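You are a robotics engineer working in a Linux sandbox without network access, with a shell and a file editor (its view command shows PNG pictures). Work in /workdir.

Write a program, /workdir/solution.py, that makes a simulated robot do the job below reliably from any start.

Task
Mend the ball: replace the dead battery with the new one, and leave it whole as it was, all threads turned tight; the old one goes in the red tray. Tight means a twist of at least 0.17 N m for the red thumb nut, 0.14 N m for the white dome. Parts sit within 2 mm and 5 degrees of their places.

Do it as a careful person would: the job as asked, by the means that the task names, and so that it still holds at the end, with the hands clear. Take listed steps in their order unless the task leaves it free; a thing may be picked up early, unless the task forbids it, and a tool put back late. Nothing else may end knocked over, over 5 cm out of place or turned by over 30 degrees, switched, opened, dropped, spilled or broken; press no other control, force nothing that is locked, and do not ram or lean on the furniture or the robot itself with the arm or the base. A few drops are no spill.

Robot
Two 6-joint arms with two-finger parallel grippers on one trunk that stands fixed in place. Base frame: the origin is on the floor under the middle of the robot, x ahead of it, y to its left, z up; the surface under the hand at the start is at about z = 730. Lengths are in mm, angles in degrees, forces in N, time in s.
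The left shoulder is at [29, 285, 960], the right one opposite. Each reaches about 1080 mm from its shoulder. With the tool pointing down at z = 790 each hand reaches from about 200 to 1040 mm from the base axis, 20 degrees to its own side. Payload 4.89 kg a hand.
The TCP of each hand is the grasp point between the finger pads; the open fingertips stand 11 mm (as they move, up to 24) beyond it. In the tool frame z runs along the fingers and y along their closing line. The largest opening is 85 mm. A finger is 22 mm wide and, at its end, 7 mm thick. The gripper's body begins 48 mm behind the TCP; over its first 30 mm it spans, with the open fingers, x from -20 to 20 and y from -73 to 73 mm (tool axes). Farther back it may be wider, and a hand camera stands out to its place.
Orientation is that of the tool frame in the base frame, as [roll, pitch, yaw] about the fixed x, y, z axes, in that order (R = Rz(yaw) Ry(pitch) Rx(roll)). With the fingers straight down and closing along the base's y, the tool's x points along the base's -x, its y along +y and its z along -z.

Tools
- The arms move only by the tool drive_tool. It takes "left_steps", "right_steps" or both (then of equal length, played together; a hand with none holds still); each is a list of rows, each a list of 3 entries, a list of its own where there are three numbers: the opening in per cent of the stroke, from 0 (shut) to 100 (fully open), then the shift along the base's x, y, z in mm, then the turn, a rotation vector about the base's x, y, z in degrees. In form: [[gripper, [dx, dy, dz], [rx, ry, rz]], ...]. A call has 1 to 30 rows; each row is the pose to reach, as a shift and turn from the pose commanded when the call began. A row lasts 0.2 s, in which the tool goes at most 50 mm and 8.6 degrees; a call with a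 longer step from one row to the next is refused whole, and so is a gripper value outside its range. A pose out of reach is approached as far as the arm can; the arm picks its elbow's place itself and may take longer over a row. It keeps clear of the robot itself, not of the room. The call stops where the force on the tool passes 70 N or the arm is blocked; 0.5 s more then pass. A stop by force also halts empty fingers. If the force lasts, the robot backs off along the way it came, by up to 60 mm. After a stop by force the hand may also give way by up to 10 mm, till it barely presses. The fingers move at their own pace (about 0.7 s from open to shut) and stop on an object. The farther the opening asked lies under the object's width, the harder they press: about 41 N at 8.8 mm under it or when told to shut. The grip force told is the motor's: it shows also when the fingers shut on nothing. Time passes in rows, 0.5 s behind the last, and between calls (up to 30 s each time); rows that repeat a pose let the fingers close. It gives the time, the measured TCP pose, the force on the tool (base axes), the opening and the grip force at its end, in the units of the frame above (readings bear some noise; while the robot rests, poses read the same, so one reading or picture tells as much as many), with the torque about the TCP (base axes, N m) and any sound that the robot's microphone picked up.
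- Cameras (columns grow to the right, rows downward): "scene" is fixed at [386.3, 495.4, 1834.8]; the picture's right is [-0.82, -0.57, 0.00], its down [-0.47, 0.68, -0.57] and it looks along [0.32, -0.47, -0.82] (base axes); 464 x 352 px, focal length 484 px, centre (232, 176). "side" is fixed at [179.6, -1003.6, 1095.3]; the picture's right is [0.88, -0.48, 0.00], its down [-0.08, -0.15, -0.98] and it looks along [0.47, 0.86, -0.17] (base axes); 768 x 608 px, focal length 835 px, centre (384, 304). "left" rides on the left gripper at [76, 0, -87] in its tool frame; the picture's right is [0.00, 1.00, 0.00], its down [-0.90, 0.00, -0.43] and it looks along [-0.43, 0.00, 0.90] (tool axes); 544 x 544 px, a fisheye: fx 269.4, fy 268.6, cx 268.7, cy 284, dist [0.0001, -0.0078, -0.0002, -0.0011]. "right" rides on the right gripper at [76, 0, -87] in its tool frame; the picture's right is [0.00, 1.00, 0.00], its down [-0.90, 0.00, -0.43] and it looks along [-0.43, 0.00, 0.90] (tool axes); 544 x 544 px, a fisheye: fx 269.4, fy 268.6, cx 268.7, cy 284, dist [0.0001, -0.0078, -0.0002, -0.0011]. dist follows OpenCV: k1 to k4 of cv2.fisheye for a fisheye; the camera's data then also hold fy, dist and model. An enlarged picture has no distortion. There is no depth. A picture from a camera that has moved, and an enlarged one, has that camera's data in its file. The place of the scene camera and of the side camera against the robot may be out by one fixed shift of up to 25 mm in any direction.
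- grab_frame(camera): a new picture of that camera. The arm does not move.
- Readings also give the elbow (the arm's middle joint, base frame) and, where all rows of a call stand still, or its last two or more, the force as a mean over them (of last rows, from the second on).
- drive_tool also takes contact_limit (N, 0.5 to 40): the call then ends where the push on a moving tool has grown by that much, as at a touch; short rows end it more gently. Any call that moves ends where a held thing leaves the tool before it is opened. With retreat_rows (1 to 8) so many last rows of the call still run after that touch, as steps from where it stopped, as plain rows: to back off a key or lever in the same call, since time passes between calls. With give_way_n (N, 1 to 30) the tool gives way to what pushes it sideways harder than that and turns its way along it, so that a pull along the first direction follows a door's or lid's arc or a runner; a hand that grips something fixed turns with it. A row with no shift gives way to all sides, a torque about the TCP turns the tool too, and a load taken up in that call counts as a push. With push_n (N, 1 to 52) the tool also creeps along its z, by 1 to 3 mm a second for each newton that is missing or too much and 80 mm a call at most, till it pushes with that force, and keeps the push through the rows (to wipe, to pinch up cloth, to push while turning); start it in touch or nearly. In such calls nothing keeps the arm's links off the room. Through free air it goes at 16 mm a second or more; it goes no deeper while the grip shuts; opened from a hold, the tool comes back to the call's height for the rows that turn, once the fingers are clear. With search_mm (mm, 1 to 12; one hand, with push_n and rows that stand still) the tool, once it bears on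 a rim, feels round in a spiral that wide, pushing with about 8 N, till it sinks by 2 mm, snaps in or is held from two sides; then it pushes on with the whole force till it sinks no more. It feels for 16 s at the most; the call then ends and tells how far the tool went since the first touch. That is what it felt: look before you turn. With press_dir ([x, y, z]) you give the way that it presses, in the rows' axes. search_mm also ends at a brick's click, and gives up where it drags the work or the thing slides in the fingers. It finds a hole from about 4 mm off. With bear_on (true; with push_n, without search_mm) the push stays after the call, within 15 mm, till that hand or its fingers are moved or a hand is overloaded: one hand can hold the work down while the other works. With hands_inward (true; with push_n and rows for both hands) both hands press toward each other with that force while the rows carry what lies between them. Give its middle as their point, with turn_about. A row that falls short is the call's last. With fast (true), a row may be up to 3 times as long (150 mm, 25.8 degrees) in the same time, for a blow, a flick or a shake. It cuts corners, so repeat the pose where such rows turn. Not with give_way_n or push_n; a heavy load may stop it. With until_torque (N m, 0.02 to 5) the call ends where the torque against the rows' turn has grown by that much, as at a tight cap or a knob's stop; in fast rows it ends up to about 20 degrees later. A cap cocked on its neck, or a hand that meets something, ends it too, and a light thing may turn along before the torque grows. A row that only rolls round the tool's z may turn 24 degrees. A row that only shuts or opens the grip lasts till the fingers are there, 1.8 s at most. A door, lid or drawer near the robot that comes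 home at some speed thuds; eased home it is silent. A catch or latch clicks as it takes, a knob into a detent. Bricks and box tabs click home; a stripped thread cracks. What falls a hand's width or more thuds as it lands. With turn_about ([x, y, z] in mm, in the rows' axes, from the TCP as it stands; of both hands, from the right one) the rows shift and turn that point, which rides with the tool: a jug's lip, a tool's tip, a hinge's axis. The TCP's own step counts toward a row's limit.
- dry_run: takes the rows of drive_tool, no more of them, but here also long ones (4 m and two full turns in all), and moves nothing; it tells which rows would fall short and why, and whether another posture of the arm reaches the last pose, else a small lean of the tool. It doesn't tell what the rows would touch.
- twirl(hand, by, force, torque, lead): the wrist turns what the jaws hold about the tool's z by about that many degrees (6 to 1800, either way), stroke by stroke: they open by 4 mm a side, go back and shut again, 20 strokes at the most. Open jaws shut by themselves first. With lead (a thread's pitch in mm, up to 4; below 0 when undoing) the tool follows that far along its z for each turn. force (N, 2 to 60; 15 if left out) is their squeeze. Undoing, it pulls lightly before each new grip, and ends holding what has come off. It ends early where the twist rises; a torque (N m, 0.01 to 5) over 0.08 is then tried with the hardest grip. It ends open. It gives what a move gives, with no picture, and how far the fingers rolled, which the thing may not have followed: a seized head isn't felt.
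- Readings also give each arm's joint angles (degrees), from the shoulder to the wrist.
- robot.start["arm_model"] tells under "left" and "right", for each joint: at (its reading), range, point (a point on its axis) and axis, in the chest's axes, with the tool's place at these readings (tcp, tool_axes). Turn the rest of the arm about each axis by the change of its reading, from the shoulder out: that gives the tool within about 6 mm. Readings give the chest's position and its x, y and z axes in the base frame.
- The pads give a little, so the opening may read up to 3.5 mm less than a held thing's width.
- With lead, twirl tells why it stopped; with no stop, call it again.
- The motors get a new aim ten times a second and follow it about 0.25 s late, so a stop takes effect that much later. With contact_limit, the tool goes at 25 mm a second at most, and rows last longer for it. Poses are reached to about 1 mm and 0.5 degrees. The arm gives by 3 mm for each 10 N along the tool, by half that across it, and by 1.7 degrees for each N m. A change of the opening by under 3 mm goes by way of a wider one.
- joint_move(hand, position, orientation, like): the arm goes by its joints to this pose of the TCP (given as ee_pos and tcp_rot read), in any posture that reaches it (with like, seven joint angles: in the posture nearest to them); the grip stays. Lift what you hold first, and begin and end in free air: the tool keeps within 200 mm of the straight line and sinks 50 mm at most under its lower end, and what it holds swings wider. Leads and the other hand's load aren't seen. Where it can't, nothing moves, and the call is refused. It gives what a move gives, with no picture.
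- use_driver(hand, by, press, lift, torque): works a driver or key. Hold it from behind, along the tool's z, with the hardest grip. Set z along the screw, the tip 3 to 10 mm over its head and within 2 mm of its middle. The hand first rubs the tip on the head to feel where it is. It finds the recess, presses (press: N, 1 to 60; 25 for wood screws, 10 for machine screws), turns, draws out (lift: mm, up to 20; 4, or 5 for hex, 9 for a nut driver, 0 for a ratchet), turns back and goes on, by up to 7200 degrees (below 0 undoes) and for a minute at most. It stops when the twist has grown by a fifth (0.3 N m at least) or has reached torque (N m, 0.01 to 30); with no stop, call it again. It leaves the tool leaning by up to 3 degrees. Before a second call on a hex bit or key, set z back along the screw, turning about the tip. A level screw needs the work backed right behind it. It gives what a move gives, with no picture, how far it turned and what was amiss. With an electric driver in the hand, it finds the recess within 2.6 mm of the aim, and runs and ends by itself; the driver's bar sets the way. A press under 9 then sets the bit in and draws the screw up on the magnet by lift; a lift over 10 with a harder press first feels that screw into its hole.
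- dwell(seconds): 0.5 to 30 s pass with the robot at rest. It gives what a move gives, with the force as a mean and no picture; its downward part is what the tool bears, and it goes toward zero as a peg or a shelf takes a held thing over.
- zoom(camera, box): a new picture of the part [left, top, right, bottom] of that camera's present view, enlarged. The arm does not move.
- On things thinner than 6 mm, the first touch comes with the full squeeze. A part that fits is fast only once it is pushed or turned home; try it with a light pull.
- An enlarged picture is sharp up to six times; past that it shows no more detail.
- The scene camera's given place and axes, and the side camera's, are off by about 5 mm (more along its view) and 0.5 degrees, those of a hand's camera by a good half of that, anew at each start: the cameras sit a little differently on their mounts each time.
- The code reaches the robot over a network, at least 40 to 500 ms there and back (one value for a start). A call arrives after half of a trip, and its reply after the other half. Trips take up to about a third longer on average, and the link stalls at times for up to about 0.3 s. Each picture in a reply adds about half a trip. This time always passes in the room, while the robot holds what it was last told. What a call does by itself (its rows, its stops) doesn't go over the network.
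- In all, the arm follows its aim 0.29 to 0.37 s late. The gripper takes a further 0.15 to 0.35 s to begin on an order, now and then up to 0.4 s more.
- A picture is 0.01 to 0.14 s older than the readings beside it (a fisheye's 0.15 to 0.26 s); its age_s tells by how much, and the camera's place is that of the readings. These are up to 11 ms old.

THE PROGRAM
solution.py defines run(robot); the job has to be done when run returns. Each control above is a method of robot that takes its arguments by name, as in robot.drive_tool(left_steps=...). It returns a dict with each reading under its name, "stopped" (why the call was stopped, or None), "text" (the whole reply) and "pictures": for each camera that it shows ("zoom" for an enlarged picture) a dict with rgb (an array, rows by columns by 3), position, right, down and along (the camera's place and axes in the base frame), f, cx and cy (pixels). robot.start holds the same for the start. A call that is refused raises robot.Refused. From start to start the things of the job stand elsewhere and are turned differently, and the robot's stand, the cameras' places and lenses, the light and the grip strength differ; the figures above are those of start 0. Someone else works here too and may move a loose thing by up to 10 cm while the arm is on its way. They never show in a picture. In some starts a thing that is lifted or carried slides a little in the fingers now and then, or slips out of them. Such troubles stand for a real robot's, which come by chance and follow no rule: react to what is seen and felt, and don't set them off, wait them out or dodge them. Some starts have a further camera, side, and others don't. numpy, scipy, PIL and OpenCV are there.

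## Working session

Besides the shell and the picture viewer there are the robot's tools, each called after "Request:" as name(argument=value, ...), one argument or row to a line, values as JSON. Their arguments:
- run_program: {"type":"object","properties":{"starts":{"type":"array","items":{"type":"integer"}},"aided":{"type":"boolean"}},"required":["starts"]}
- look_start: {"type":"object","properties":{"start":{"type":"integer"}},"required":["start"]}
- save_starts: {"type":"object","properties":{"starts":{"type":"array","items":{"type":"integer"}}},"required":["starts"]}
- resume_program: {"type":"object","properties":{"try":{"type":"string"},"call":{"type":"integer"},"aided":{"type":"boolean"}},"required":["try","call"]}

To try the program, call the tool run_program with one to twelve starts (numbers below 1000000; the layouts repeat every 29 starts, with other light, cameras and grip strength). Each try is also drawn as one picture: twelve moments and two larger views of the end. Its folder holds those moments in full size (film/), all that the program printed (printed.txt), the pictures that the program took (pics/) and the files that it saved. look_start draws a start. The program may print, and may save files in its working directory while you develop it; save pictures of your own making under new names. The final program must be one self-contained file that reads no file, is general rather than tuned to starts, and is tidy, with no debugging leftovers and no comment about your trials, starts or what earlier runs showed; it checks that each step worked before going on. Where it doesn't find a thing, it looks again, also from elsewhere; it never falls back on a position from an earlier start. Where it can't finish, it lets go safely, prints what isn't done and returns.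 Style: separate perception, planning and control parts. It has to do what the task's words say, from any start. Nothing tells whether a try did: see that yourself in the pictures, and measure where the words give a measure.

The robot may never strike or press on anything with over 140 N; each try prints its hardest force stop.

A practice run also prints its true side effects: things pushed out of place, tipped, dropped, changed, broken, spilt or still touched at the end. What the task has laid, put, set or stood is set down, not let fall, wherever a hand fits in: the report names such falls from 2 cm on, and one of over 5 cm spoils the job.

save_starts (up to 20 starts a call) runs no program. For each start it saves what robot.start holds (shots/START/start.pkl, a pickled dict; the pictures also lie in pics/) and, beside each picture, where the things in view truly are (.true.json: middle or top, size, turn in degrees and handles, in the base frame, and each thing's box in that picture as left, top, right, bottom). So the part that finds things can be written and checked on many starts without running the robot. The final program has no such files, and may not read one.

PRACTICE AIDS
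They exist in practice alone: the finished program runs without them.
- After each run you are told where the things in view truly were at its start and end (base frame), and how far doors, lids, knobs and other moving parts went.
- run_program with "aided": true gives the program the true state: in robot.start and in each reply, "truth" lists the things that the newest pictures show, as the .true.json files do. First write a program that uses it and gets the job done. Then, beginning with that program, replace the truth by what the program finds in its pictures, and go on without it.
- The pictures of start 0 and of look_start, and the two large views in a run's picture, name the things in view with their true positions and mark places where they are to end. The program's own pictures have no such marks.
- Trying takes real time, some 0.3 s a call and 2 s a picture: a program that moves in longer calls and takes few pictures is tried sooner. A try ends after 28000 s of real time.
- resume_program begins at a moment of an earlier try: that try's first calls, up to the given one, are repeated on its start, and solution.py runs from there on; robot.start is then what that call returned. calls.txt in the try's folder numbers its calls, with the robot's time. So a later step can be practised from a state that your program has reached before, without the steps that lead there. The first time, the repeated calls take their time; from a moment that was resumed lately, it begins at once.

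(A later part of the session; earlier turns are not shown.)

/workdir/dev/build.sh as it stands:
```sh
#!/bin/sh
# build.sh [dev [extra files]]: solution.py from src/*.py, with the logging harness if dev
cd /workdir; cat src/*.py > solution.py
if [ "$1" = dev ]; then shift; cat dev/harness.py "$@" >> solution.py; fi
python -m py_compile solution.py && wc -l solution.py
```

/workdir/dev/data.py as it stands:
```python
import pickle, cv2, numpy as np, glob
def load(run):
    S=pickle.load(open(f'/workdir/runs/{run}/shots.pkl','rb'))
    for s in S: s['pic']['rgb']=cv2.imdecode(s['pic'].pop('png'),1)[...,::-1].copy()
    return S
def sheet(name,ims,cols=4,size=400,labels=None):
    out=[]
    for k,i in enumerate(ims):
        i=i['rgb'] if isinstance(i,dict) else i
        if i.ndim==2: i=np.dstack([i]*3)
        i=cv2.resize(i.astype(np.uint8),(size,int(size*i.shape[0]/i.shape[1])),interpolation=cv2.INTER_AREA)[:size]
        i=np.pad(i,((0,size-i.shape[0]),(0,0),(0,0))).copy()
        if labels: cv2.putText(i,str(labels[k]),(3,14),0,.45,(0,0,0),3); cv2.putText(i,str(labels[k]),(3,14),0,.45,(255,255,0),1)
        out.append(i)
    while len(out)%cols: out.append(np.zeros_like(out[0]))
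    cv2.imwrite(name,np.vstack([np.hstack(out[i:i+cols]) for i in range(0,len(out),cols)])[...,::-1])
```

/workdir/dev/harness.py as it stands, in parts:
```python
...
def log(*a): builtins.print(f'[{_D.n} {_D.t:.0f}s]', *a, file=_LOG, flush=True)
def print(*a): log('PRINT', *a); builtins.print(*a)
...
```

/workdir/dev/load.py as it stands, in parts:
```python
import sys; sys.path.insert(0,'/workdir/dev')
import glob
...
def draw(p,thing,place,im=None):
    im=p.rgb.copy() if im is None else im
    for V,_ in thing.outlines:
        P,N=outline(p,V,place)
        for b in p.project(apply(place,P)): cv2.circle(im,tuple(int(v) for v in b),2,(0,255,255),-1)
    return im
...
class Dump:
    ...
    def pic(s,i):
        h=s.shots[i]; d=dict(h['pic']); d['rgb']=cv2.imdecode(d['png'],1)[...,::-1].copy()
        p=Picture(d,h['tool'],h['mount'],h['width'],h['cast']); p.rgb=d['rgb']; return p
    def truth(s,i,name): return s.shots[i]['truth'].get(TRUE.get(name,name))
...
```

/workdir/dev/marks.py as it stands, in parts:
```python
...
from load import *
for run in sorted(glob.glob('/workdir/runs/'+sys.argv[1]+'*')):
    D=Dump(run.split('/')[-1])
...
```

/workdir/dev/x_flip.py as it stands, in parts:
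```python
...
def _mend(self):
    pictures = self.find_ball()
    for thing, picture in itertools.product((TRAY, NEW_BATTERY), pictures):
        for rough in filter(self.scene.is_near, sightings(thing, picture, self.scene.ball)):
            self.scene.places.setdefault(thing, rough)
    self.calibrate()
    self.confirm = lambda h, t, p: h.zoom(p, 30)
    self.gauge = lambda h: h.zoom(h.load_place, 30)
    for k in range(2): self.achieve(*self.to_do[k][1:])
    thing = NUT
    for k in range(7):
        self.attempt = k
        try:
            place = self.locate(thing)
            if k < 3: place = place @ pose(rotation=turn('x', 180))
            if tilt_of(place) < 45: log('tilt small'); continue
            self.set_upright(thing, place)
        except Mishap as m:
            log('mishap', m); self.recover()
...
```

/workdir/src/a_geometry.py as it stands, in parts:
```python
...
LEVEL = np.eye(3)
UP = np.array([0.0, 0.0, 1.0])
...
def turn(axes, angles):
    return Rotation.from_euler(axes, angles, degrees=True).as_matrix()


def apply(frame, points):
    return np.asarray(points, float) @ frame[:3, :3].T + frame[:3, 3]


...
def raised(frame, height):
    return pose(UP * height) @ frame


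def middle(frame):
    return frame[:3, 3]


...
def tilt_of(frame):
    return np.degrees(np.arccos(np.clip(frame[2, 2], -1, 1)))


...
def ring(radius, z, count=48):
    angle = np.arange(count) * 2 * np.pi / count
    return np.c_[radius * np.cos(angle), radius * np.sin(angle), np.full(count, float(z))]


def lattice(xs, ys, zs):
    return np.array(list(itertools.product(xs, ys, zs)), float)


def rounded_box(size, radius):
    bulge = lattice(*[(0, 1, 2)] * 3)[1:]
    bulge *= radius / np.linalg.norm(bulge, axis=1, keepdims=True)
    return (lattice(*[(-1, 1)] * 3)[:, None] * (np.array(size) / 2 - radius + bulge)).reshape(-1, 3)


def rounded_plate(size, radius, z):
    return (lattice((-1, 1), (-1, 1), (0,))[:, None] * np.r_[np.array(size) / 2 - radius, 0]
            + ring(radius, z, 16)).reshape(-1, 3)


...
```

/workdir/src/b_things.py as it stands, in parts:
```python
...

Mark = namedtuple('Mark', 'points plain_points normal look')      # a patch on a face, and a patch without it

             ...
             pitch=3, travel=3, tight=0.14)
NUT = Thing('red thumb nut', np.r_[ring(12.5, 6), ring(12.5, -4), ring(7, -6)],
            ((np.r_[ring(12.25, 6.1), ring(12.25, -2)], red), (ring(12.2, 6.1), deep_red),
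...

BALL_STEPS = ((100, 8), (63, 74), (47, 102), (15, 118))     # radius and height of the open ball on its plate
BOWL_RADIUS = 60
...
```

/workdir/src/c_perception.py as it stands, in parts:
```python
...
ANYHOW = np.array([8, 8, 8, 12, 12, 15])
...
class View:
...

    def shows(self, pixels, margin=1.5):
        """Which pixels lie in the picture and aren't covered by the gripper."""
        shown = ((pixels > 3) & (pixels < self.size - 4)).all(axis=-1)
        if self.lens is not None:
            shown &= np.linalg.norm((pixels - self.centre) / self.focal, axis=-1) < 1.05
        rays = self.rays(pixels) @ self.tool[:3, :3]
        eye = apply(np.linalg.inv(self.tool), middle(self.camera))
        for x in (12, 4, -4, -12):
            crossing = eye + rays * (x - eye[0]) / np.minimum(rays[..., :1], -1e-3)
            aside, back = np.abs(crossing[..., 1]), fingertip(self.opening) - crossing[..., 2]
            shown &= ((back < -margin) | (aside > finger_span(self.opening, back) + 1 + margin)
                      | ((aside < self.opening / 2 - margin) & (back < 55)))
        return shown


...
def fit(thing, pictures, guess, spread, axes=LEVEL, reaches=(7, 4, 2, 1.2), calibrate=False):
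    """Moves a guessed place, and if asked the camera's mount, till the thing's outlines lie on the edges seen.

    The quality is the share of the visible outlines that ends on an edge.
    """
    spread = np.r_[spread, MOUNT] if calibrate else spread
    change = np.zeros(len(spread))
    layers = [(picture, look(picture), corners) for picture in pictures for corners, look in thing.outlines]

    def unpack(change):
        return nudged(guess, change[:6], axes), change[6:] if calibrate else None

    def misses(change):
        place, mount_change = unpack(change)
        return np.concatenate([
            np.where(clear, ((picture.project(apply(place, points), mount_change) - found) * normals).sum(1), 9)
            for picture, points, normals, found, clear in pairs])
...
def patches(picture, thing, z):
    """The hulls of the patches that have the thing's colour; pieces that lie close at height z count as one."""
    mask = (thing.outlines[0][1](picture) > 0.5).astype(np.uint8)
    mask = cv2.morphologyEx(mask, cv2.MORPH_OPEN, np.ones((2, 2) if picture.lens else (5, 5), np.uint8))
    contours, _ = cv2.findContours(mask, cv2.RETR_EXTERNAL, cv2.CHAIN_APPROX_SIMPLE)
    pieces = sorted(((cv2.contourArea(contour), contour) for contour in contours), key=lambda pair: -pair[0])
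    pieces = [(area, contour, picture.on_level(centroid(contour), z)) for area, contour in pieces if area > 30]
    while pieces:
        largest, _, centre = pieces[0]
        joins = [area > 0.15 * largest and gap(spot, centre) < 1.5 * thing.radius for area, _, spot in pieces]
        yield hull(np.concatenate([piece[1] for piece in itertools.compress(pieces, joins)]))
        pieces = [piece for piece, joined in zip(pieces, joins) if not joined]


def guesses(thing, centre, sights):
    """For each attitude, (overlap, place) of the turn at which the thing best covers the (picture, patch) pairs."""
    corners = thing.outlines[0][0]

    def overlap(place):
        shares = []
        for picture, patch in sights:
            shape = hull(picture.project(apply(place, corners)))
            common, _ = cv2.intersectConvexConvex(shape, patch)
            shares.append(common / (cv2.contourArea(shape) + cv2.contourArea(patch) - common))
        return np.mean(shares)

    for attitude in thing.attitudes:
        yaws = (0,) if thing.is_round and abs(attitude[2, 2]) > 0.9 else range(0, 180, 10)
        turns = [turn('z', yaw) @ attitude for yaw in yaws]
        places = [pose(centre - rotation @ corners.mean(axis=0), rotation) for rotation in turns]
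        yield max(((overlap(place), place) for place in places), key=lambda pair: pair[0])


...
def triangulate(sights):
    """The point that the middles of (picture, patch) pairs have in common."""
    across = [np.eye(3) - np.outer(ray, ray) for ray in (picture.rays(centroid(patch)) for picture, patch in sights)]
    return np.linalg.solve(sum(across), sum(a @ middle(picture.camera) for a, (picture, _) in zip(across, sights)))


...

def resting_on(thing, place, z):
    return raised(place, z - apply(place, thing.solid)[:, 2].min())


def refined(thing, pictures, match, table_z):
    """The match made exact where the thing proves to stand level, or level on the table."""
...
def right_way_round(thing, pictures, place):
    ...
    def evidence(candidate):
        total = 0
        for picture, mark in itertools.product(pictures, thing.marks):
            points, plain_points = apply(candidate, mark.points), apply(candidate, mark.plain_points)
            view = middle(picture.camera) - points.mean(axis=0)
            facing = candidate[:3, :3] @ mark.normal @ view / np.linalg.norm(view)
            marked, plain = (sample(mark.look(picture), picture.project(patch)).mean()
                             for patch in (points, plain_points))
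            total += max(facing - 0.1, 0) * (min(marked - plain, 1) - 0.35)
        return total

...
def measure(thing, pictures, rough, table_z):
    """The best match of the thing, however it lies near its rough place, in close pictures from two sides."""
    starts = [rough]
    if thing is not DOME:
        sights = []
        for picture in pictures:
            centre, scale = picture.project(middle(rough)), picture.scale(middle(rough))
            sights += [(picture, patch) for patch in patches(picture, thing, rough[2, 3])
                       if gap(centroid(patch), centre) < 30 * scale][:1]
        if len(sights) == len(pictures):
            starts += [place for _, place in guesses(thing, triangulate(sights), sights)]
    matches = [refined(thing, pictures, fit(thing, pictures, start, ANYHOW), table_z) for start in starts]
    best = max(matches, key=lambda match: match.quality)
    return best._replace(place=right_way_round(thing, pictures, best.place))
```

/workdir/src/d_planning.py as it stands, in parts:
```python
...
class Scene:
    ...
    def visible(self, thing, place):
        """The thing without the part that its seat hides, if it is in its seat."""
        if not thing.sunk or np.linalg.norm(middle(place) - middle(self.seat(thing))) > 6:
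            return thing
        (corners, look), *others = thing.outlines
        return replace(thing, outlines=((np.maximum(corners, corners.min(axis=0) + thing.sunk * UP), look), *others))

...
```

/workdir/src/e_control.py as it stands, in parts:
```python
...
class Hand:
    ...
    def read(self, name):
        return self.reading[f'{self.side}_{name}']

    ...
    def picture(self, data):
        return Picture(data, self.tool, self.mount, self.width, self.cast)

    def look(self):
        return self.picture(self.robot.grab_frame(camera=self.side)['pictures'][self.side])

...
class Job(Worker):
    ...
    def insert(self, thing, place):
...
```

View /tmp/v/a.png

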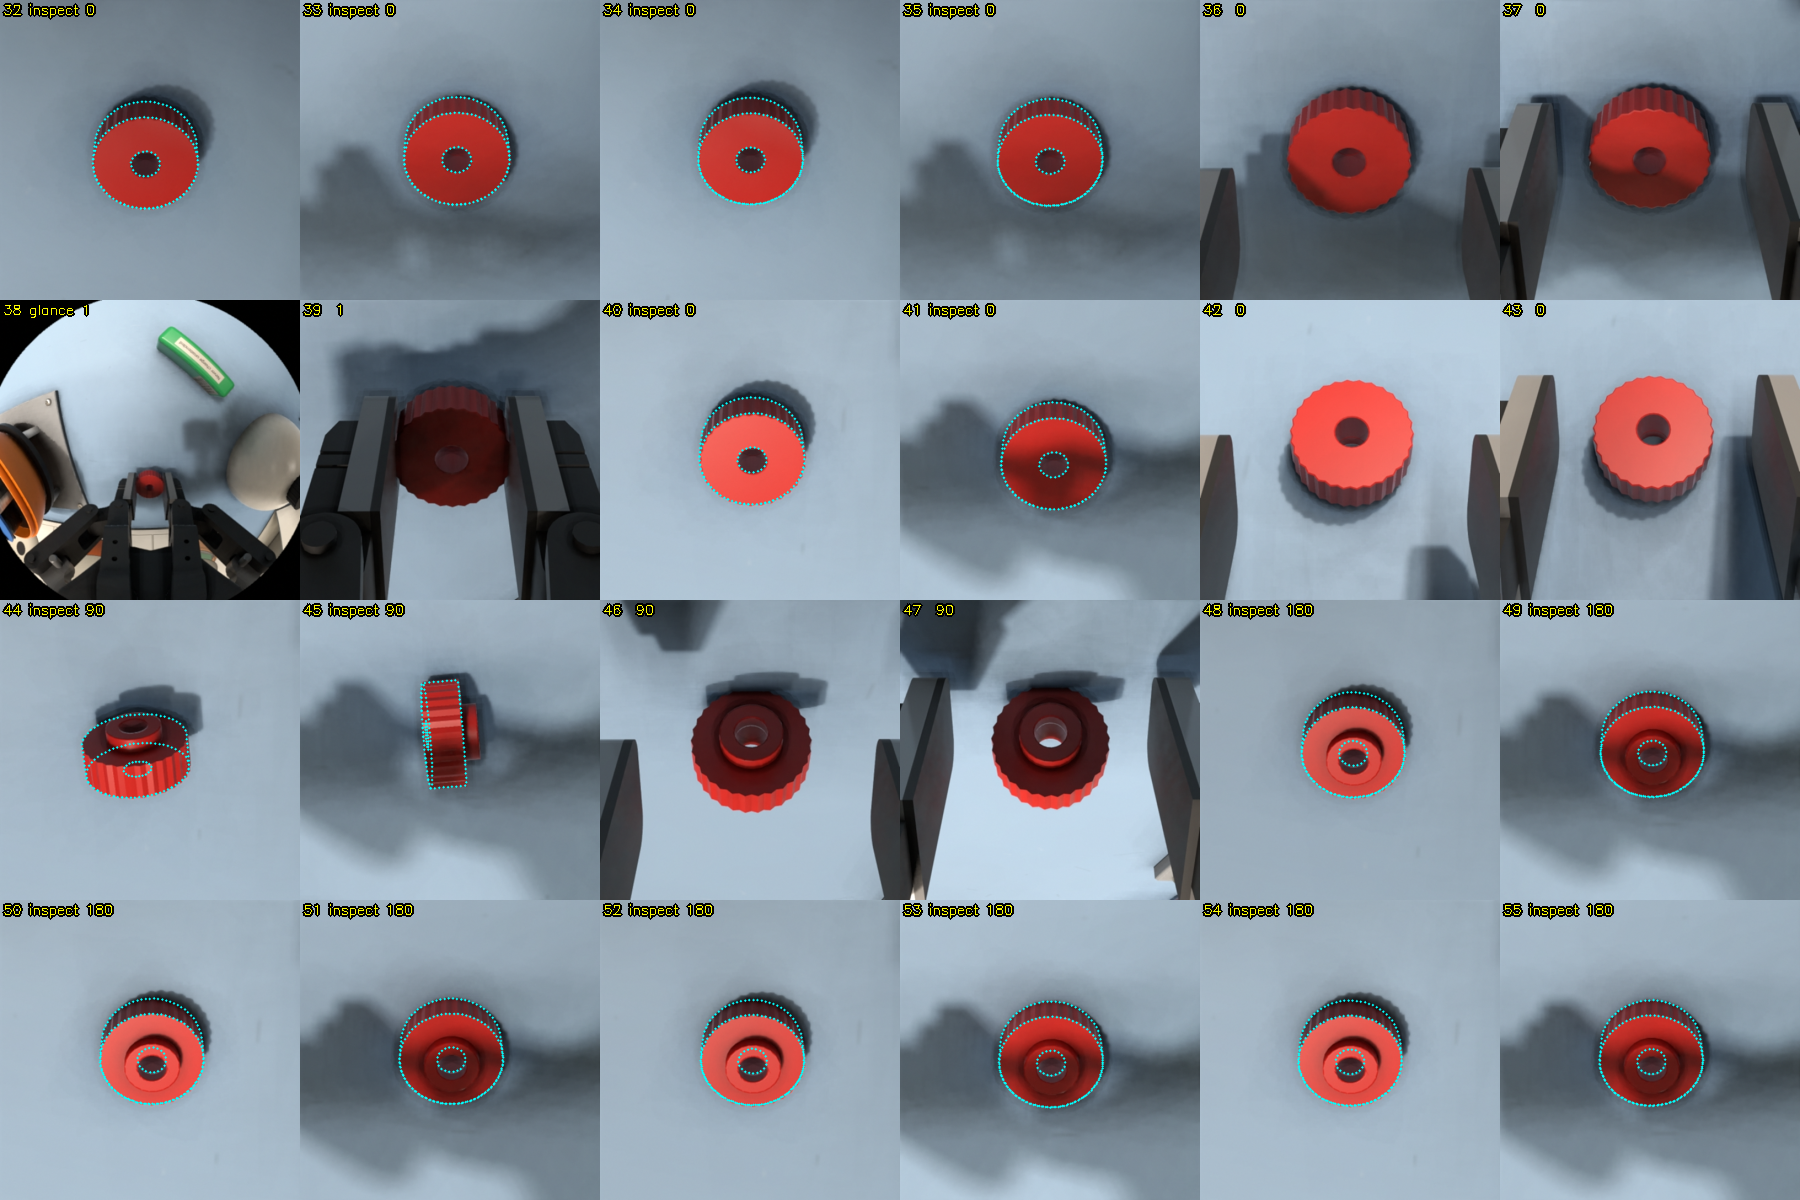

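```bash
cd /workdir; python - <<'E'
p='src/b_things.py'; s=open(p).read()
a=s.index("Mark = namedtuple"); b=s.index("BALL_STEPS =")
s=s[:a]+'''Outline = namedtuple('Outline', 'corners look face', defaults=[0])     # a convex shape; face 1: on top, -1: below
Mark = namedtuple('Mark', 'points plain_points normal look')            # a patch on a face, and one beside it


@dataclass(frozen=True, eq=False)
class Thing:
    """A thing's make-up, in its own frame: the origin in its middle, z up."""
    name: str
    solid: np.ndarray               # corners of the room that it takes up
    outlines: tuple                 # the first is that of its coloured bulk
    is_round: bool = False
    attitudes: tuple = (LEVEL,)     # the ways it can lie that have different outlines
    twins: tuple = (LEVEL,)         # turns that keep its outlines, told apart by its marks
    marks: tuple = ()
    seat: tuple = (0, 0, 0)         # its middle in the ball's frame, whose origin is on the table
    entry: float = 0                # how far over its seat it is clear of what guides it
    sunk: float = 0                 # how much of its height its seat hides
    grip_width: float = 0           # 0: its own width
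    grip_depth: float = 0           # how far the fingertips go below its top
    grip_slack: float = 0           # how much wider the fingers open for it
    lean_shows: float = 1           # how well one picture shows its lean, from 0 to 1
    pitch: float = 0                # of its thread
    travel: float = 0               # of its thread
    tight: float = 0                # the twist asked for, N m

    @property
    def radius(self):
        return np.linalg.norm(self.solid[:, :2], axis=1).max()

    @property
    def bulk(self):
        """Points all through the box round the thing."""
        return lattice(*np.linspace(self.solid.min(axis=0), self.solid.max(axis=0), 7).T)


def battery(name, colour, not_colour, sticker, **rest):
    outlines = (Outline(rounded_box((63, 15.9, 28.1), 3.5), colour),
                Outline(rounded_plate(sticker, 0.1, 14), not_colour, 1),
                Outline(rounded_plate((40.4, 7.2), 0.1, -14), not_colour, -1))
    return Thing(name, lattice((-31.5, 31.5), (-8, 8), (-14, 14)), outlines, attitudes=(LEVEL, turn('x', 90)),
                 seat=(0, -28, 75), entry=16, sunk=7.5, grip_depth=11.5, grip_slack=10, **rest)


KNOB_OUTLINE = Outline(np.r_[ring(15.6, 37), ring(15.6, 21.4)], dark)
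SHELL = np.concatenate([ring(60 * np.cos(angle), 60 * np.sin(angle) - 36.3, 72)
                        for angle in np.radians(np.arange(0, 76, 5))])
DECK_PLATE = np.clip(ring(44.1, -6.6, 24), (-99, -38.2, -99), (99, 38.2, 99))
BIG_BOARD = Mark(lattice((-18, -17, 17, 18), range(20, 31, 2), (-5,)),
                 lattice((-18, -17, 17, 18), range(-30, -19, 2), (-6.6,)), UP, not_blue)
CONTACT_PADS = Mark(lattice((-18, -16, -14, 14, 16, 18), (-2, 0, 2), (-14,)),
                    lattice(range(-8, 9, 2), (-2, 0, 2), (-14,)), -UP, gold)
SIDE_LABEL = Mark(lattice(range(10, 25, 2), (-8,), range(-2, 9, 2)),
                  lattice(range(-10, 5, 2), (-8,), range(-2, 9, 2)), (0, -1, 0), paper)

KNOB = Thing('knob', KNOB_OUTLINE.corners, (KNOB_OUTLINE,), is_round=True)
DOME = Thing('white dome', np.r_[ring(60.5, -37), ring(16, 37)], (KNOB_OUTLINE, Outline(SHELL, white)),
             is_round=True, seat=(0, 0, 106), entry=14, grip_width=32, grip_depth=13.5, grip_slack=18,
             pitch=3, travel=3, tight=0.14)
NUT = Thing('red thumb nut', np.r_[ring(12.5, 6), ring(12.5, -2), ring(6.5, -6)],
            (Outline(np.r_[ring(12.25, 6.1), ring(12.25, -2)], red),
             Outline(ring(12.2, 6.1), deep_red, 1), Outline(ring(3.35, 6.1), not_red, 1),
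             Outline(ring(12.2, -2), deep_red, -1), Outline(ring(3.35, -6), not_red, -1)),
            is_round=True, attitudes=tuple(turn('x', angle) for angle in (0, 90, 180, 270)), seat=(0, 0, 112),
            entry=14, grip_width=25, grip_depth=9.5, grip_slack=16, lean_shows=0.1, pitch=1, travel=6, tight=0.17)
DECK = Thing('deck', np.r_[DECK_PLATE - 1.4 * UP, ring(9, 8)],
             (Outline(DECK_PLATE, blue), *(Outline(ring(2.2, -6.6) + (x, 0, 0), not_blue) for x in (-35, 35))),
             twins=(LEVEL, turn('z', 180)), marks=(BIG_BOARD,),
             seat=(0, 0, 98), entry=29, grip_width=18, grip_depth=11.5, grip_slack=16)
DEAD_BATTERY = battery('dead battery', purple, not_purple, (39.6, 9.6))
NEW_BATTERY = battery('new battery', green, not_green, (40.4, 7.2), marks=(CONTACT_PADS, SIDE_LABEL),
                      twins=(LEVEL, turn('z', 180), turn('x', 180), turn('y', 180)))
TRAY = Thing('red tray', lattice((-60, 60), (-42.5, 42.5), (-14, 14)),
             (Outline(np.r_[rounded_plate((120, 85), 10, 13.5), rounded_plate((112, 77), 8, -13)], red),))

'''+s[b:]
open(p,'w').write(s)
p='src/c_perception.py'; s=open(p).read()
s=s.replace('''    layers = [(picture, look(picture), corners) for picture in pictures for corners, look in thing.outlines]
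''','''    layers = [(picture, look(picture), corners) for picture in pictures for corners, look, face in thing.outlines
              if not face or picture.facing(middle(guess), face * guess[:3, 2]) > 0.25]
''')
s=s.replace('''    def shows(self''','''    def facing(self, point, normal):
        """How squarely a surface at a point faces the camera, from 1 to -1."""
        sight = middle(self.camera) - point
        return normal @ sight / np.linalg.norm(sight)

    def shows(self''')
s=s.replace('''            view = middle(picture.camera) - points.mean(axis=0)
            facing = candidate[:3, :3] @ mark.normal @ view / np.linalg.norm(view)
''','''            facing = picture.facing(points.mean(axis=0), candidate[:3, :3] @ mark.normal)
''')
s=s.replace("thing.outlines[0][1]","thing.outlines[0].look").replace("thing.outlines[0][0]","thing.outlines[0].corners")
s=s.replace("    best = max(matches, key=lambda match: match.quality)\n","    best = max(matches, key=lambda match: match.quality - 0.05 * max(table_z - foot(thing, match.place), 0))\n")
s=s.replace('''def resting_on(thing, place, z):
    return raised(place, z - apply(place, thing.solid)[:, 2].min())''','''def foot(thing, place):
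    return apply(place, thing.solid)[:, 2].min()


def resting_on(thing, place, z):
    return raised(place, z - foot(thing, place))''')
open(p,'w').write(s)
p='src/d_planning.py'; s=open(p).read()
s=s.replace('''        (corners, look), *others = thing.outlines
        return replace(thing, outlines=((np.maximum(corners, corners.min(axis=0) + thing.sunk * UP), look), *others))''','''        bulk, *others = thing.outlines
        corners = np.maximum(bulk.corners, bulk.corners.min(axis=0) + thing.sunk * UP)
        return replace(thing, outlines=(bulk._replace(corners=corners), *others))''')
open(p,'w').write(s)
p='dev/load.py'; s=open(p).read()
s=s.replace("    for V,_ in thing.outlines:\n","    for V,_,face in thing.outlines:\n        if face and p.facing(middle(place),face*place[:3,2])<.25: continue\n")
open(p,'w').write(s)
E
cat > /tmp/v/s3.py <<'E'
import sys; sys.path.insert(0,'/workdir/dev')
from load import *
D=Dump('017_start1')
for e in D.events:
    if e['thing']=='red thumb nut' and e['kind']=='measure':
        P=[D.pic(i) for i in e['pics']]; sights=[(p,next(patches(p,NUT,736))) for p in P]
        print(e['pics'],D.truth(e['pics'][0],NUT.name)['tilt'],[(round(tilt_of(m.place)),round(float(m.quality),2),round(foot(NUT,m.place)-730,1).item()) for m in [refined(NUT,P,fit(NUT,P,g,ANYHOW),729.8) for _,g in guesses(NUT,triangulate(sights),sights)]])
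E
python /tmp/v/s3.py; python dev/replay.py 016 measure batt
```

```text
[26, 27] 0 [(0, 0.94, 105.8), (128, 0.65, 101.5), (180, 0.86, 109.9), (47, 0.72, 101.8)]
[32, 33] 0 [(0, 0.96, -0.0), (127, 0.63, -4.0), (180, 0.87, 4.0), (48, 0.61, -3.7)]
[34, 35] 0 [(0, 0.96, -0.4), (128, 0.62, -4.5), (180, 0.87, 3.5), (50, 0.62, -4.4)]
[40, 41] 0 [(0, 0.94, -0.1), (125, 0.58, -4.2), (180, 0.84, 3.9), (52, 0.61, -4.1)]
[44, 45] 90 [(24, 0.42, 1.5), (90, 0.66, -0.2), (156, 0.43, 3.1), (90, 0.69, -0.3)]
[48, 49] 180 [(0, 0.84, -3.6), (123, 0.6, -7.8), (180, 0.95, 0.3), (57, 0.61, -7.8)]
[50, 51] 180 [(0, 0.85, -3.7), (126, 0.63, -7.8), (180, 0.94, 0.2), (54, 0.64, -7.8)]
[52, 53] 180 [(0, 0.84, -3.8), (122, 0.58, -8.1), (180, 0.94, 0.1), (53, 0.62, -7.9)]
[54, 55] 180 [(0, 0.85, -3.6), (127, 0.63, -7.6), (180, 0.94, 0.3), (54, 0.64, -7.7)]
016_start1 measure new battery [18, 19] q 0.99 -> 0.99 err [-0.28  0.27  0.33] yaw 0.5 tilt 0.0/0
016_start1 measure new battery [24, 25] q 0.93 -> 0.93 err [-0.4   0.29  0.47] yaw 0.4 tilt 0.0/0
016_start1 measure new battery [28, 29] q 0.74 -> 0.91 err [ 0.28 -0.23  0.6 ] yaw 0.2 tilt 90.0/90
016_start1 measure new battery [32, 33] q 0.94 -> 0.94 err [0.47 0.13 0.08] yaw 0.1 tilt 0.0/0
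016_start1 measure new battery [36, 37] q 0.80 -> 0.98 err [0.12 0.03 0.29] yaw -0.1 tilt 90.0/90
016_start1 measure new battery [40, 41] q 0.95 -> 0.95 err [-0.16  0.42 -0.03] yaw -0.0 tilt 0.0/0
016_start1 measure new battery [44, 45] q 0.76 -> 0.92 err [0.28 0.44 0.55] yaw -0.2 tilt 90.0/90
016_start1 measure new battery [48, 49] q 0.95 -> 0.95 err [-0.2  -0.16  0.03] yaw -0.1 tilt 180.0/180
```

```bash
cd /workdir; dev/build.sh dev; cat > dev/brief.py <<'E'
"""brief.py runprefix: one-screen summary of each run's log"""
import sys,glob,re
for run in sorted(glob.glob('/workdir/runs/'+sys.argv[1]+'*'),key=lambda r:int(r.split('start')[-1])):
    L=open(run+'/log.txt').read().split('\n'); print('==',run.split('/')[-1],L[0].split(']',1)[1][:34],L[-2])
    for l in L:
        q=re.search(r' q (\d\.\d+)',l); e=re.search(r'err \[([^\]]*)\]',l); lo=re.search(r'lowered (-?\d+\.\d)',l)
        big=e and max(abs(float(v)) for v in e[1].split())>1.7 and 'tray' not in l and 'knob' not in l
        if 'PRINT' in l or 'MOVED' in l or 'heard' in l or ('STOP' in l and 'twirl' not in l) or 'set_upright' in l or (q and 0.2<float(q[1])<0.66) or (big and (not q or float(q[1])>.2)) or (lo and abs(float(lo[1]))>1.9) or (l and not l.startswith('[')):
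            print('  ',re.sub(r' +',' ',l)[:170])
E
```

```text
1418 solution.py
```

Request:
run_program(
  starts=[2,3,5,6,7,8,12,15],
  aided=true,
)

```text
start 2: the program ran to its end; ended at 1033 s after 276 calls; force stops 0; side effects: none; picture: runs/018_start2/film.png
truly, at the start (base frame, mm): new battery middle [794.0, 203.0, 744.0], turned -165.0 degrees; white dome middle [821.0, -10.0, 836.0], turned -90.0 degrees; ball scrap top [821.0, -190.0, 734.0], turned -90.0 degrees; plug-in relay middle [718.0, -418.0, 752.0], turned 0.0 degrees; grey terminal plug middle [663.0, -418.0, 748.0], turned -90.0 degrees; blue blade fuse middle [610.0, -418.0, 749.0], turned 0.0 degrees; round buzzer middle [664.0, -472.0, 749.0], turned -90.0 degrees; red blade fuse middle [718.0, -472.0, 749.0], turned 0.0 degrees; green terminal plug middle [609.0, -472.0, 748.0], turned -90.0 degrees; kitting plate middle [691.0, -445.0, 738.0], turned -90.0 degrees; radio controller middle [773.0, -445.0, 747.0], turned -90.0 degrees; red tray middle [821.0, -190.0, 744.0], turned -90.0 degrees; blue plug middle [651.0, 369.0, 736.0], turned 90.0 degrees; yellow plug middle [696.0, 359.0, 736.0], turned 90.0 degrees
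truly, at the end (base frame, mm): new battery middle [793.0, -11.0, 805.0], turned -88.0 degrees; white dome middle [821.0, -10.0, 836.0], turned -88.0 degrees; dead battery middle [821.0, -189.0, 748.0], turned -90.0 degrees; ball scrap top [821.0, -190.0, 734.0], turned -90.0 degrees; blue blade fuse middle [610.0, -418.0, 749.0], turned 0.0 degrees; green terminal plug middle [609.0, -472.0, 748.0], turned -90.0 degrees; grey terminal plug middle [663.0, -418.0, 748.0], turned -90.0 degrees; round buzzer middle [664.0, -472.0, 749.0], turned -90.0 degrees; blue plug middle [651.0, 369.0, 736.0], turned 90.0 degrees; plug-in relay middle [718.0, -418.0, 752.0], turned 0.0 degrees; kitting plate middle [691.0, -445.0, 738.0], turned -90.0 degrees; red blade fuse middle [718.0, -472.0, 749.0], turned 0.0 degrees; yellow plug middle [696.0, 359.0, 736.0], turned 90.0 degrees; grey plug middle [741.0, 374.0, 736.0], turned -90.0 degrees; radio controller middle [773.0, -445.0, 747.0], turned -90.0 degrees; green plug middle [786.0, 363.0, 736.0], turned 90.0 degrees
The ball is mended.

start 3: the program ran to its end; ended at 1001 s after 268 calls; force stops 0; side effects: none; picture: runs/018_start3/film.png
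truly, at the start (base frame, mm): new battery middle [779.0, 314.0, 744.0], turned 168.0 degrees; white dome middle [821.0, 90.0, 836.0], turned -90.0 degrees; ball scrap top [821.0, -90.0, 734.0], turned -90.0 degrees; blue blade fuse middle [610.0, -318.0, 749.0], turned 0.0 degrees; grey terminal plug middle [662.0, -318.0, 748.0], turned -90.0 degrees; plug-in relay middle [718.0, -318.0, 752.0], turned 0.0 degrees; green terminal plug middle [608.0, -372.0, 748.0], turned -90.0 degrees; round buzzer middle [664.0, -372.0, 749.0], turned -90.0 degrees; red tray middle [821.0, -90.0, 744.0], turned -90.0 degrees; kitting plate middle [691.0, -345.0, 738.0], turned -90.0 degrees; blue plug middle [651.0, 469.0, 736.0], turned 90.0 degrees; red blade fuse middle [718.0, -372.0, 749.0], turned 0.0 degrees; yellow plug middle [696.0, 459.0, 736.0], turned 90.0 degrees; ball robot middle [821.0, 90.0, 790.0], turned -90.0 degrees; radio controller middle [773.0, -345.0, 747.0], turned -90.0 degrees
truly, at the end (base frame, mm): new battery middle [793.0, 89.0, 805.0], turned -88.0 degrees; electronics deck middle [821.0, 89.0, 828.0], turned -88.0 degrees; red thumb nut middle [821.0, 90.0, 842.0], turned -106.0 degrees; white dome middle [821.0, 90.0, 836.0], turned -88.0 degrees; dead battery middle [821.0, -90.0, 748.0], turned 90.0 degrees; ball scrap top [821.0, -90.0, 734.0], turned -90.0 degrees; green terminal plug middle [608.0, -372.0, 748.0], turned -90.0 degrees; blue blade fuse middle [610.0, -318.0, 749.0], turned 0.0 degrees; round buzzer middle [664.0, -372.0, 749.0], turned -90.0 degrees; blue plug middle [651.0, 469.0, 736.0], turned 90.0 degrees; grey terminal plug middle [662.0, -318.0, 748.0], turned -90.0 degrees; yellow plug middle [696.0,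 459.0, 736.0], turned 90.0 degrees; red blade fuse middle [718.0, -372.0, 749.0], turned 0.0 degrees; kitting plate middle [691.0, -345.0, 738.0], turned -90.0 degrees; plug-in relay middle [718.0, -318.0, 752.0], turned 0.0 degrees; grey plug middle [741.0, 474.0, 736.0], turned -90.0 degrees
The ball is mended.

start 5: the program ran to its end; ended at 977 s after 267 calls; force stops 0; side effects: none; picture: runs/018_start5/film.png
truly, at the start (base frame, mm): new battery middle [766.0, 313.0, 744.0], turned -4.0 degrees; white dome middle [771.0, 90.0, 836.0], turned -90.0 degrees; ball scrap top [771.0, -90.0, 734.0], turned -90.0 degrees; yellow plug middle [646.0, 459.0, 736.0], turned 90.0 degrees; blue plug middle [601.0, 469.0, 736.0], turned 90.0 degrees; grey plug middle [691.0, 474.0, 736.0], turned -90.0 degrees; green plug middle [736.0, 463.0, 736.0], turned 90.0 degrees; red tray middle [771.0, -90.0, 744.0], turned -90.0 degrees; plug-in relay middle [668.0, -318.0, 752.0], turned 0.0 degrees; grey terminal plug middle [612.0, -318.0, 748.0], turned -90.0 degrees; blue blade fuse middle [560.0, -318.0, 749.0], turned 0.0 degrees; ball robot middle [771.0, 90.0, 790.0], turned -90.0 degrees; radio controller middle [723.0, -345.0, 747.0], turned -90.0 degrees; kitting plate middle [641.0, -345.0, 738.0], turned -90.0 degrees; red blade fuse middle [668.0, -372.0, 749.0], turned 0.0 degrees; round buzzer middle [614.0, -372.0, 749.0], turned -90.0 degrees
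truly, at the end (base frame, mm): new battery middle [743.0, 89.0, 805.0], turned -88.0 degrees; electronics deck middle [771.0, 90.0, 828.0], turned -88.0 degrees; red thumb nut middle [771.0, 90.0, 842.0], turned -133.0 degrees; white dome middle [771.0, 90.0, 836.0], turned -80.0 degrees; dead battery middle [771.0, -90.0, 748.0], turned 90.0 degrees; ball scrap top [771.0, -90.0, 734.0], turned -90.0 degrees; green terminal plug middle [558.0, -372.0, 748.0], turned -90.0 degrees; blue blade fuse middle [560.0, -318.0, 749.0], turned 0.0 degrees; round buzzer middle [614.0, -372.0, 749.0], turned -90.0 degrees; blue plug middle [601.0, 469.0, 736.0], turned 90.0 degrees; grey terminal plug middle [612.0, -318.0, 748.0], turned -90.0 degrees; red blade fuse middle [668.0, -372.0, 749.0], turned 0.0 degrees; yellow plug middle [646.0, 459.0, 736.0], turned 90.0 degrees; kitting plate middle [641.0, -345.0, 738.0], turned -90.0 degrees; plug-in relay middle [668.0, -318.0, 752.0], turned 0.0 degrees; grey plug middle [691.0, 474.0, 736.0], turned -90.0 degrees
The ball is mended.

start 6: the program ran to its end; ended at 1017 s after 271 calls; force stops 0; side effects: none; picture: runs/018_start6/film.png
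truly, at the start (base frame, mm): new battery middle [734.0, 239.0, 744.0], turned -112.0 degrees; white dome middle [821.0, 40.0, 836.0], turned -90.0 degrees; ball scrap top [821.0, -140.0, 734.0], turned -90.0 degrees; blue blade fuse middle [610.0, -368.0, 749.0], turned 0.0 degrees; grey terminal plug middle [662.0, -368.0, 748.0], turned -90.0 degrees; green terminal plug middle [608.0, -422.0, 748.0], turned -90.0 degrees; plug-in relay middle [718.0, -368.0, 752.0], turned 0.0 degrees; round buzzer middle [664.0, -422.0, 749.0], turned -90.0 degrees; kitting plate middle [691.0, -395.0, 738.0], turned -90.0 degrees; red blade fuse middle [718.0, -422.0, 749.0], turned 0.0 degrees; blue plug middle [651.0, 419.0, 736.0], turned 90.0 degrees; radio controller middle [773.0, -395.0, 747.0], turned -90.0 degrees; yellow plug middle [696.0, 409.0, 736.0], turned 90.0 degrees; red tray middle [821.0, -140.0, 744.0], turned -90.0 degrees
truly, at the end (base frame, mm): new battery middle [793.0, 39.0, 805.0], turned -88.0 degrees; electronics deck middle [821.0, 40.0, 828.0], turned -88.0 degrees; red thumb nut middle [821.0, 40.0, 842.0], turned -124.0 degrees; white dome middle [821.0, 40.0, 836.0], turned -89.0 degrees; dead battery middle [820.0, -140.0, 748.0], turned -90.0 degrees; ball scrap top [821.0, -140.0, 734.0], turned -90.0 degrees; green terminal plug middle [608.0, -422.0, 748.0], turned -90.0 degrees; blue blade fuse middle [610.0, -368.0, 749.0], turned 0.0 degrees; round buzzer middle [664.0, -422.0, 749.0], turned -90.0 degrees; grey terminal plug middle [662.0, -368.0, 748.0], turned -90.0 degrees; blue plug middle [651.0, 419.0, 736.0], turned 90.0 degrees; red blade fuse middle [718.0, -422.0, 749.0], turned 0.0 degrees; yellow plug middle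 [696.0, 409.0, 736.0], turned 90.0 degrees; plug-in relay middle [718.0, -368.0, 752.0], turned 0.0 degrees; kitting plate middle [691.0, -395.0, 738.0], turned -90.0 degrees; grey plug middle [741.0, 424.0, 736.0], turned -90.0 degrees
The ball is mended.

start 7: the program ran to its end; ended at 1007 s after 269 calls; force stops 0; side effects: none; picture: runs/018_start7/film.png
truly, at the start (base frame, mm): new battery middle [688.0, 0.0, 744.0], turned 123.0 degrees; white dome middle [821.0, -60.0, 836.0], turned -90.0 degrees; ball scrap top [821.0, -240.0, 734.0], turned -90.0 degrees; blue plug middle [651.0, 319.0, 736.0], turned 90.0 degrees; yellow plug middle [696.0, 309.0, 736.0], turned 90.0 degrees; grey plug middle [741.0, 324.0, 736.0], turned -90.0 degrees; green plug middle [786.0, 313.0, 736.0], turned 90.0 degrees; blue blade fuse middle [610.0, -468.0, 749.0], turned 0.0 degrees; grey terminal plug middle [662.0, -468.0, 748.0], turned -90.0 degrees; green terminal plug middle [608.0, -522.0, 748.0], turned -90.0 degrees; plug-in relay middle [718.0, -468.0, 752.0], turned 0.0 degrees
truly, at the end (base frame, mm): new battery middle [793.0, -61.0, 805.0], turned -88.0 degrees; white dome middle [821.0, -60.0, 836.0], turned -88.0 degrees; dead battery middle [821.0, -239.0, 748.0], turned -90.0 degrees; ball scrap top [821.0, -240.0, 734.0], turned -90.0 degrees; blue blade fuse middle [610.0, -468.0, 749.0], turned 0.0 degrees; green terminal plug middle [608.0, -522.0, 748.0], turned -90.0 degrees; grey terminal plug middle [662.0, -468.0, 748.0], turned -90.0 degrees; round buzzer middle [664.0, -522.0, 749.0], turned -90.0 degrees; blue plug middle [651.0, 319.0, 736.0], turned 90.0 degrees; plug-in relay middle [718.0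, -468.0, 752.0], turned 0.0 degrees; kitting plate middle [691.0, -495.0, 738.0], turned -90.0 degrees; red blade fuse middle [718.0, -522.0, 749.0], turned 0.0 degrees; yellow plug middle [696.0, 309.0, 736.0], turned 90.0 degrees; grey plug middle [741.0, 324.0, 736.0], turned -90.0 degrees; radio controller middle [773.0, -495.0, 747.0], turned -90.0 degrees; green plug middle [786.0, 313.0, 736.0], turned 90.0 degrees
The ball is mended.

start 8: the program ran to its end; ended at 1002 s after 268 calls; force stops 0; side effects: none; picture: runs/018_start8/film.png
truly, at the start (base frame, mm): new battery middle [636.0, 34.0, 744.0], turned 5.0 degrees; white dome middle [771.0, -10.0, 836.0], turned -90.0 degrees; ball scrap top [771.0, -190.0, 734.0], turned -90.0 degrees; yellow plug middle [646.0, 359.0, 736.0], turned 90.0 degrees; grey plug middle [691.0, 374.0, 736.0], turned -90.0 degrees; green plug middle [736.0, 363.0, 736.0], turned 90.0 degrees; blue plug middle [601.0, 369.0, 736.0], turned 90.0 degrees; blue blade fuse middle [560.0, -418.0, 749.0], turned 0.0 degrees; grey terminal plug middle [612.0, -418.0, 748.0], turned -90.0 degrees; plug-in relay middle [668.0, -418.0, 752.0], turned 0.0 degrees; green terminal plug middle [558.0, -472.0, 748.0], turned -90.0 degrees; round buzzer middle [614.0, -472.0, 749.0], turned -90.0 degrees; red tray middle [771.0, -190.0, 744.0], turned -90.0 degrees; kitting plate middle [641.0, -445.0, 738.0], turned -90.0 degrees; ball robot middle [771.0, -10.0, 790.0], turned -90.0 degrees; red blade fuse middle [668.0, -472.0, 749.0], turned 0.0 degrees
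truly, at the end (base frame, mm): new battery middle [743.0, -11.0, 805.0], turned -88.0 degrees; white dome middle [771.0, -10.0, 836.0], turned -82.0 degrees; dead battery middle [771.0, -189.0, 748.0], turned -90.0 degrees; ball scrap top [771.0, -190.0, 734.0], turned -90.0 degrees; blue blade fuse middle [560.0, -418.0, 749.0], turned 0.0 degrees; green terminal plug middle [558.0, -472.0, 748.0], turned -90.0 degrees; grey terminal plug middle [612.0, -418.0, 748.0], turned -90.0 degrees; round buzzer middle [614.0, -472.0, 749.0], turned -90.0 degrees; blue plug middle [601.0, 369.0, 736.0], turned 90.0 degrees; plug-in relay middle [668.0, -418.0, 752.0], turned 0.0 degrees; red blade fuse middle [668.0, -472.0, 749.0], turned 0.0 degrees; kitting plate middle [641.0, -445.0, 738.0], turned -90.0 degrees; yellow plug middle [646.0, 359.0, 736.0], turned 90.0 degrees; grey plug middle [691.0, 374.0, 736.0], turned -90.0 degrees; radio controller middle [723.0, -445.0, 747.0], turned -90.0 degrees; green plug middle [736.0, 363.0, 736.0], turned 90.0 degrees
Trying again: the red thumb nut slipped out.
The ball is mended.

start 12: the program ran to its end; ended at 988 s after 269 calls; force stops 0; side effects: none; picture: runs/018_start12/film.png
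truly, at the start (base frame, mm): new battery middle [663.0, 53.0, 744.0], turned -119.0 degrees; white dome middle [821.0, 90.0, 836.0], turned -90.0 degrees; ball scrap top [821.0, -90.0, 734.0], turned -90.0 degrees; yellow plug middle [696.0, 459.0, 736.0], turned 90.0 degrees; blue plug middle [651.0, 469.0, 736.0], turned 90.0 degrees; ball robot middle [821.0, 90.0, 790.0], turned -90.0 degrees; grey plug middle [741.0, 474.0, 736.0], turned -90.0 degrees; green plug middle [786.0, 463.0, 736.0], turned 90.0 degrees; blue blade fuse middle [610.0, -318.0, 749.0], turned 0.0 degrees; grey terminal plug middle [662.0, -318.0, 748.0], turned -90.0 degrees; plug-in relay middle [718.0, -318.0, 752.0], turned 0.0 degrees; green terminal plug middle [608.0, -372.0, 748.0], turned -90.0 degrees; round buzzer middle [664.0, -372.0, 749.0], turned -90.0 degrees; kitting plate middle [691.0, -345.0, 738.0], turned -90.0 degrees; red tray middle [821.0, -90.0, 744.0], turned -90.0 degrees; red blade fuse middle [718.0, -372.0, 749.0], turned 0.0 degrees
truly, at the end (base frame, mm): new battery middle [793.0, 89.0, 805.0], turned -88.0 degrees; electronics deck middle [821.0, 90.0, 828.0], turned -88.0 degrees; red thumb nut middle [821.0, 90.0, 842.0], turned -106.0 degrees; white dome middle [821.0, 90.0, 836.0], turned -92.0 degrees; dead battery middle [821.0, -91.0, 748.0], turned 90.0 degrees; ball scrap top [821.0, -90.0, 734.0], turned -90.0 degrees; green terminal plug middle [608.0, -372.0, 748.0], turned -90.0 degrees; blue blade fuse middle [610.0, -318.0, 749.0], turned 0.0 degrees; round buzzer middle [664.0, -372.0, 749.0], turned -90.0 degrees; blue plug middle [651.0, 469.0, 736.0], turned 90.0 degrees; grey terminal plug middle [662.0, -318.0, 748.0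], turned -90.0 degrees; red blade fuse middle [718.0, -372.0, 749.0], turned 0.0 degrees; yellow plug middle [696.0, 459.0, 736.0], turned 90.0 degrees; kitting plate middle [691.0, -345.0, 738.0], turned -90.0 degrees; plug-in relay middle [718.0, -318.0, 752.0], turned 0.0 degrees; grey plug middle [741.0, 474.0, 736.0], turned -90.0 degrees
The ball is mended.

start 15: the program ran to its end; ended at 1094 s after 301 calls; force stops 0; side effects: none; picture: runs/018_start15/film.png
truly, at the start (base frame, mm): new battery middle [949.0, 210.0, 744.0], turned 63.0 degrees; white dome middle [871.0, 90.0, 836.0], turned -90.0 degrees; ball scrap top [871.0, -90.0, 734.0], turned -90.0 degrees; blue blade fuse middle [660.0, -318.0, 749.0], turned 0.0 degrees; grey terminal plug middle [712.0, -318.0, 748.0], turned -90.0 degrees; green terminal plug middle [658.0, -372.0, 748.0], turned -90.0 degrees; round buzzer middle [714.0, -372.0, 749.0], turned -90.0 degrees; plug-in relay middle [768.0, -318.0, 752.0], turned 0.0 degrees; kitting plate middle [741.0, -345.0, 738.0], turned -90.0 degrees
truly, at the end (base frame, mm): new battery middle [843.0, 89.0, 805.0], turned -89.0 degrees; electronics deck middle [871.0, 90.0, 828.0], turned -89.0 degrees; red thumb nut middle [871.0, 90.0, 842.0], turned -122.0 degrees; white dome middle [871.0, 90.0, 836.0], turned -84.0 degrees; dead battery middle [871.0, -91.0, 748.0], turned 90.0 degrees; ball scrap top [871.0, -90.0, 734.0], turned -90.0 degrees; green terminal plug middle [658.0, -372.0, 748.0], turned -90.0 degrees; blue blade fuse middle [660.0, -318.0, 749.0], turned 0.0 degrees; round buzzer middle [714.0, -372.0, 749.0], turned -90.0 degrees; blue plug middle [701.0, 469.0, 736.0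], turned 90.0 degrees; grey terminal plug middle [712.0, -318.0, 748.0], turned -90.0 degrees; yellow plug middle [746.0, 459.0, 736.0], turned 90.0 degrees; red blade fuse middle [768.0, -372.0, 749.0], turned 0.0 degrees; kitting plate middle [741.0, -345.0, 738.0], turned -90.0 degrees; plug-in relay middle [768.0, -318.0, 752.0], turned 0.0 degrees; grey plug middle [791.0, 474.0, 736.0], turned -90.0 degrees
The ball is mended.
```

```bash
cd /workdir; mkdir -p dev/keep; cat src/*.py > dev/keep/v1.py; python dev/brief.py 018
```

```text
== 018_start2  ball [816. -10. 730.] right [arra [276 1033s] cpu 22 pictures 96
   [131 514s] confirm dead battery [49] q 0.73 shift [3.3 1.5 0.2] [796.6 -8.6 805.1] err [ 0.6 1.4 -1.9] yaw -0.5 tilt 0.1/2 
   [259 956s] confirm white dome [89] q 0.64 shift [-0. 0.2 0.2] [820.9 -9.6 838.9] err [-0.1 0.4 -0.1] yaw 0.0 tilt 0.0/0 
   [276 1033s] PRINT The ball is mended.
== 018_start3  ball [817.2  90.  730. ] left [ar [268 1001s] cpu 22 pictures 96
   [43 83s] measure red tray [18, 19] q 0.64 rough off [0.9 3.2 0.6] [821.1 -89.9 743.4] err [ 0.1 0.1 -0.6] yaw -179.9 tilt 0.0/0
   [268 1001s] PRINT The ball is mended.
== 018_start5  ball [762.  82. 730.] left [array [267 977s] cpu 23 pictures 97
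   [40 79s] MOVED kitting plate [641.0, -345.0, 738.0] -90.0 -> [641.0, -735.0, 738.0] -90.0 0
   [41 81s] MOVED kitting plate [641.0, -735.0, 738.0] -90.0 -> [641.0, -345.0, 738.0] -90.0 0
   [41 81s] MOVED kitting plate [641.0, -345.0, 738.0] -90.0 -> [641.0, -735.0, 738.0] -90.0 0
   [42 81s] MOVED kitting plate [641.0, -735.0, 738.0] -90.0 -> [641.0, -345.0, 738.0] -90.0 0
   [42 81s] MOVED kitting plate [641.0, -345.0, 738.0] -90.0 -> [641.0, -735.0, 738.0] -90.0 0
   [43 86s] MOVED kitting plate [641.0, -735.0, 738.0] -90.0 -> [641.0, -345.0, 738.0] -90.0 0
   [43 86s] MOVED kitting plate [641.0, -345.0, 738.0] -90.0 -> [641.0, -735.0, 738.0] -90.0 0
   [44 86s] MOVED kitting plate [641.0, -735.0, 738.0] -90.0 -> [641.0, -345.0, 738.0] -90.0 0
   [44 86s] MOVED kitting plate [641.0, -345.0, 738.0] -90.0 -> [641.0, -735.0, 738.0] -90.0 0
   [45 91s] MOVED kitting plate [641.0, -735.0, 738.0] -90.0 -> [641.0, -345.0, 738.0] -90.0 0
   [267 977s] PRINT The ball is mended.
== 018_start6  ball [815.7  42.3 730. ] left [ar [271 1017s] cpu 21 pictures 97
   [54 105s] confirm white dome [25] q 0.65 shift [-0.3 0.1 0.1] [820.8 40.1 835.8] err [-0.2 0.1 -0.2] yaw 0.0 tilt 0.1/0 
   [56 108s] confirm white dome [26] q 0.65 shift [-0.2 0.1 0.3] [821. 40.1 835.9] err [ 0. 0.1 -0.1] yaw 0.0 tilt 0.1/0 
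   [251 927s] confirm white dome [90] q 0.63 shift [-0.2 0.1 0.3] [820.8 40.3 839. ] err [-0.2 0.3 0. ] yaw 0.0 tilt 0.0/0 
   [271 1017s] PRINT The ball is mended.
== 018_start7  ball [814. -62. 730.] right [arra [269 1007s] cpu 22 pictures 97
   [269 1007s] PRINT The ball is mended.
== 018_start8  ball [770. -12. 730.] right [arra [268 1002s] cpu 23 pictures 98
   [86 416s] STOP drive_tool stopped in row 5 (right hand): the held thing left the tool; the commanded pose is now the measured one
   [86 416s] PRINT Trying again: the red thumb nut slipped out.
   [249 922s] confirm white dome [90] q 0.65 shift [-0.3 0.3 0.1] [770.7 -9.8 839.2] err [-0.3 0.2 0.2] yaw 0.0 tilt 0.0/0 
   [251 926s] confirm white dome [91] q 0.65 shift [-0.2 0.1 0.1] [770.8 -9.9 839.2] err [-0.2 0.1 0.2] yaw 0.0 tilt 0.0/0 
   [268 1002s] PRINT The ball is mended.
== 018_start12  ball [808.9  87.7 730. ] left [ar [269 988s] cpu 23 pictures 97
   [127 492s] confirm dead battery [50] q 0.81 shift [3.3 1.4 0.3] [796.6 90.9 805.2] err [ 0.6 0.9 -1.8] yaw -0.3 tilt 0.2/2 
   [269 988s] PRINT The ball is mended.
== 018_start15  ball [864.5  89.6 730. ] left [ar [301 1094s] cpu 23 pictures 104
   [280 1003s] confirm white dome [97] q 0.62 shift [-0.1 0.2 0.3] [870.8 90.4 839. ] err [-0.2 0.4 0. ] yaw 0.0 tilt 0.0/0 
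   [301 1094s] PRINT The ball is mended.
```

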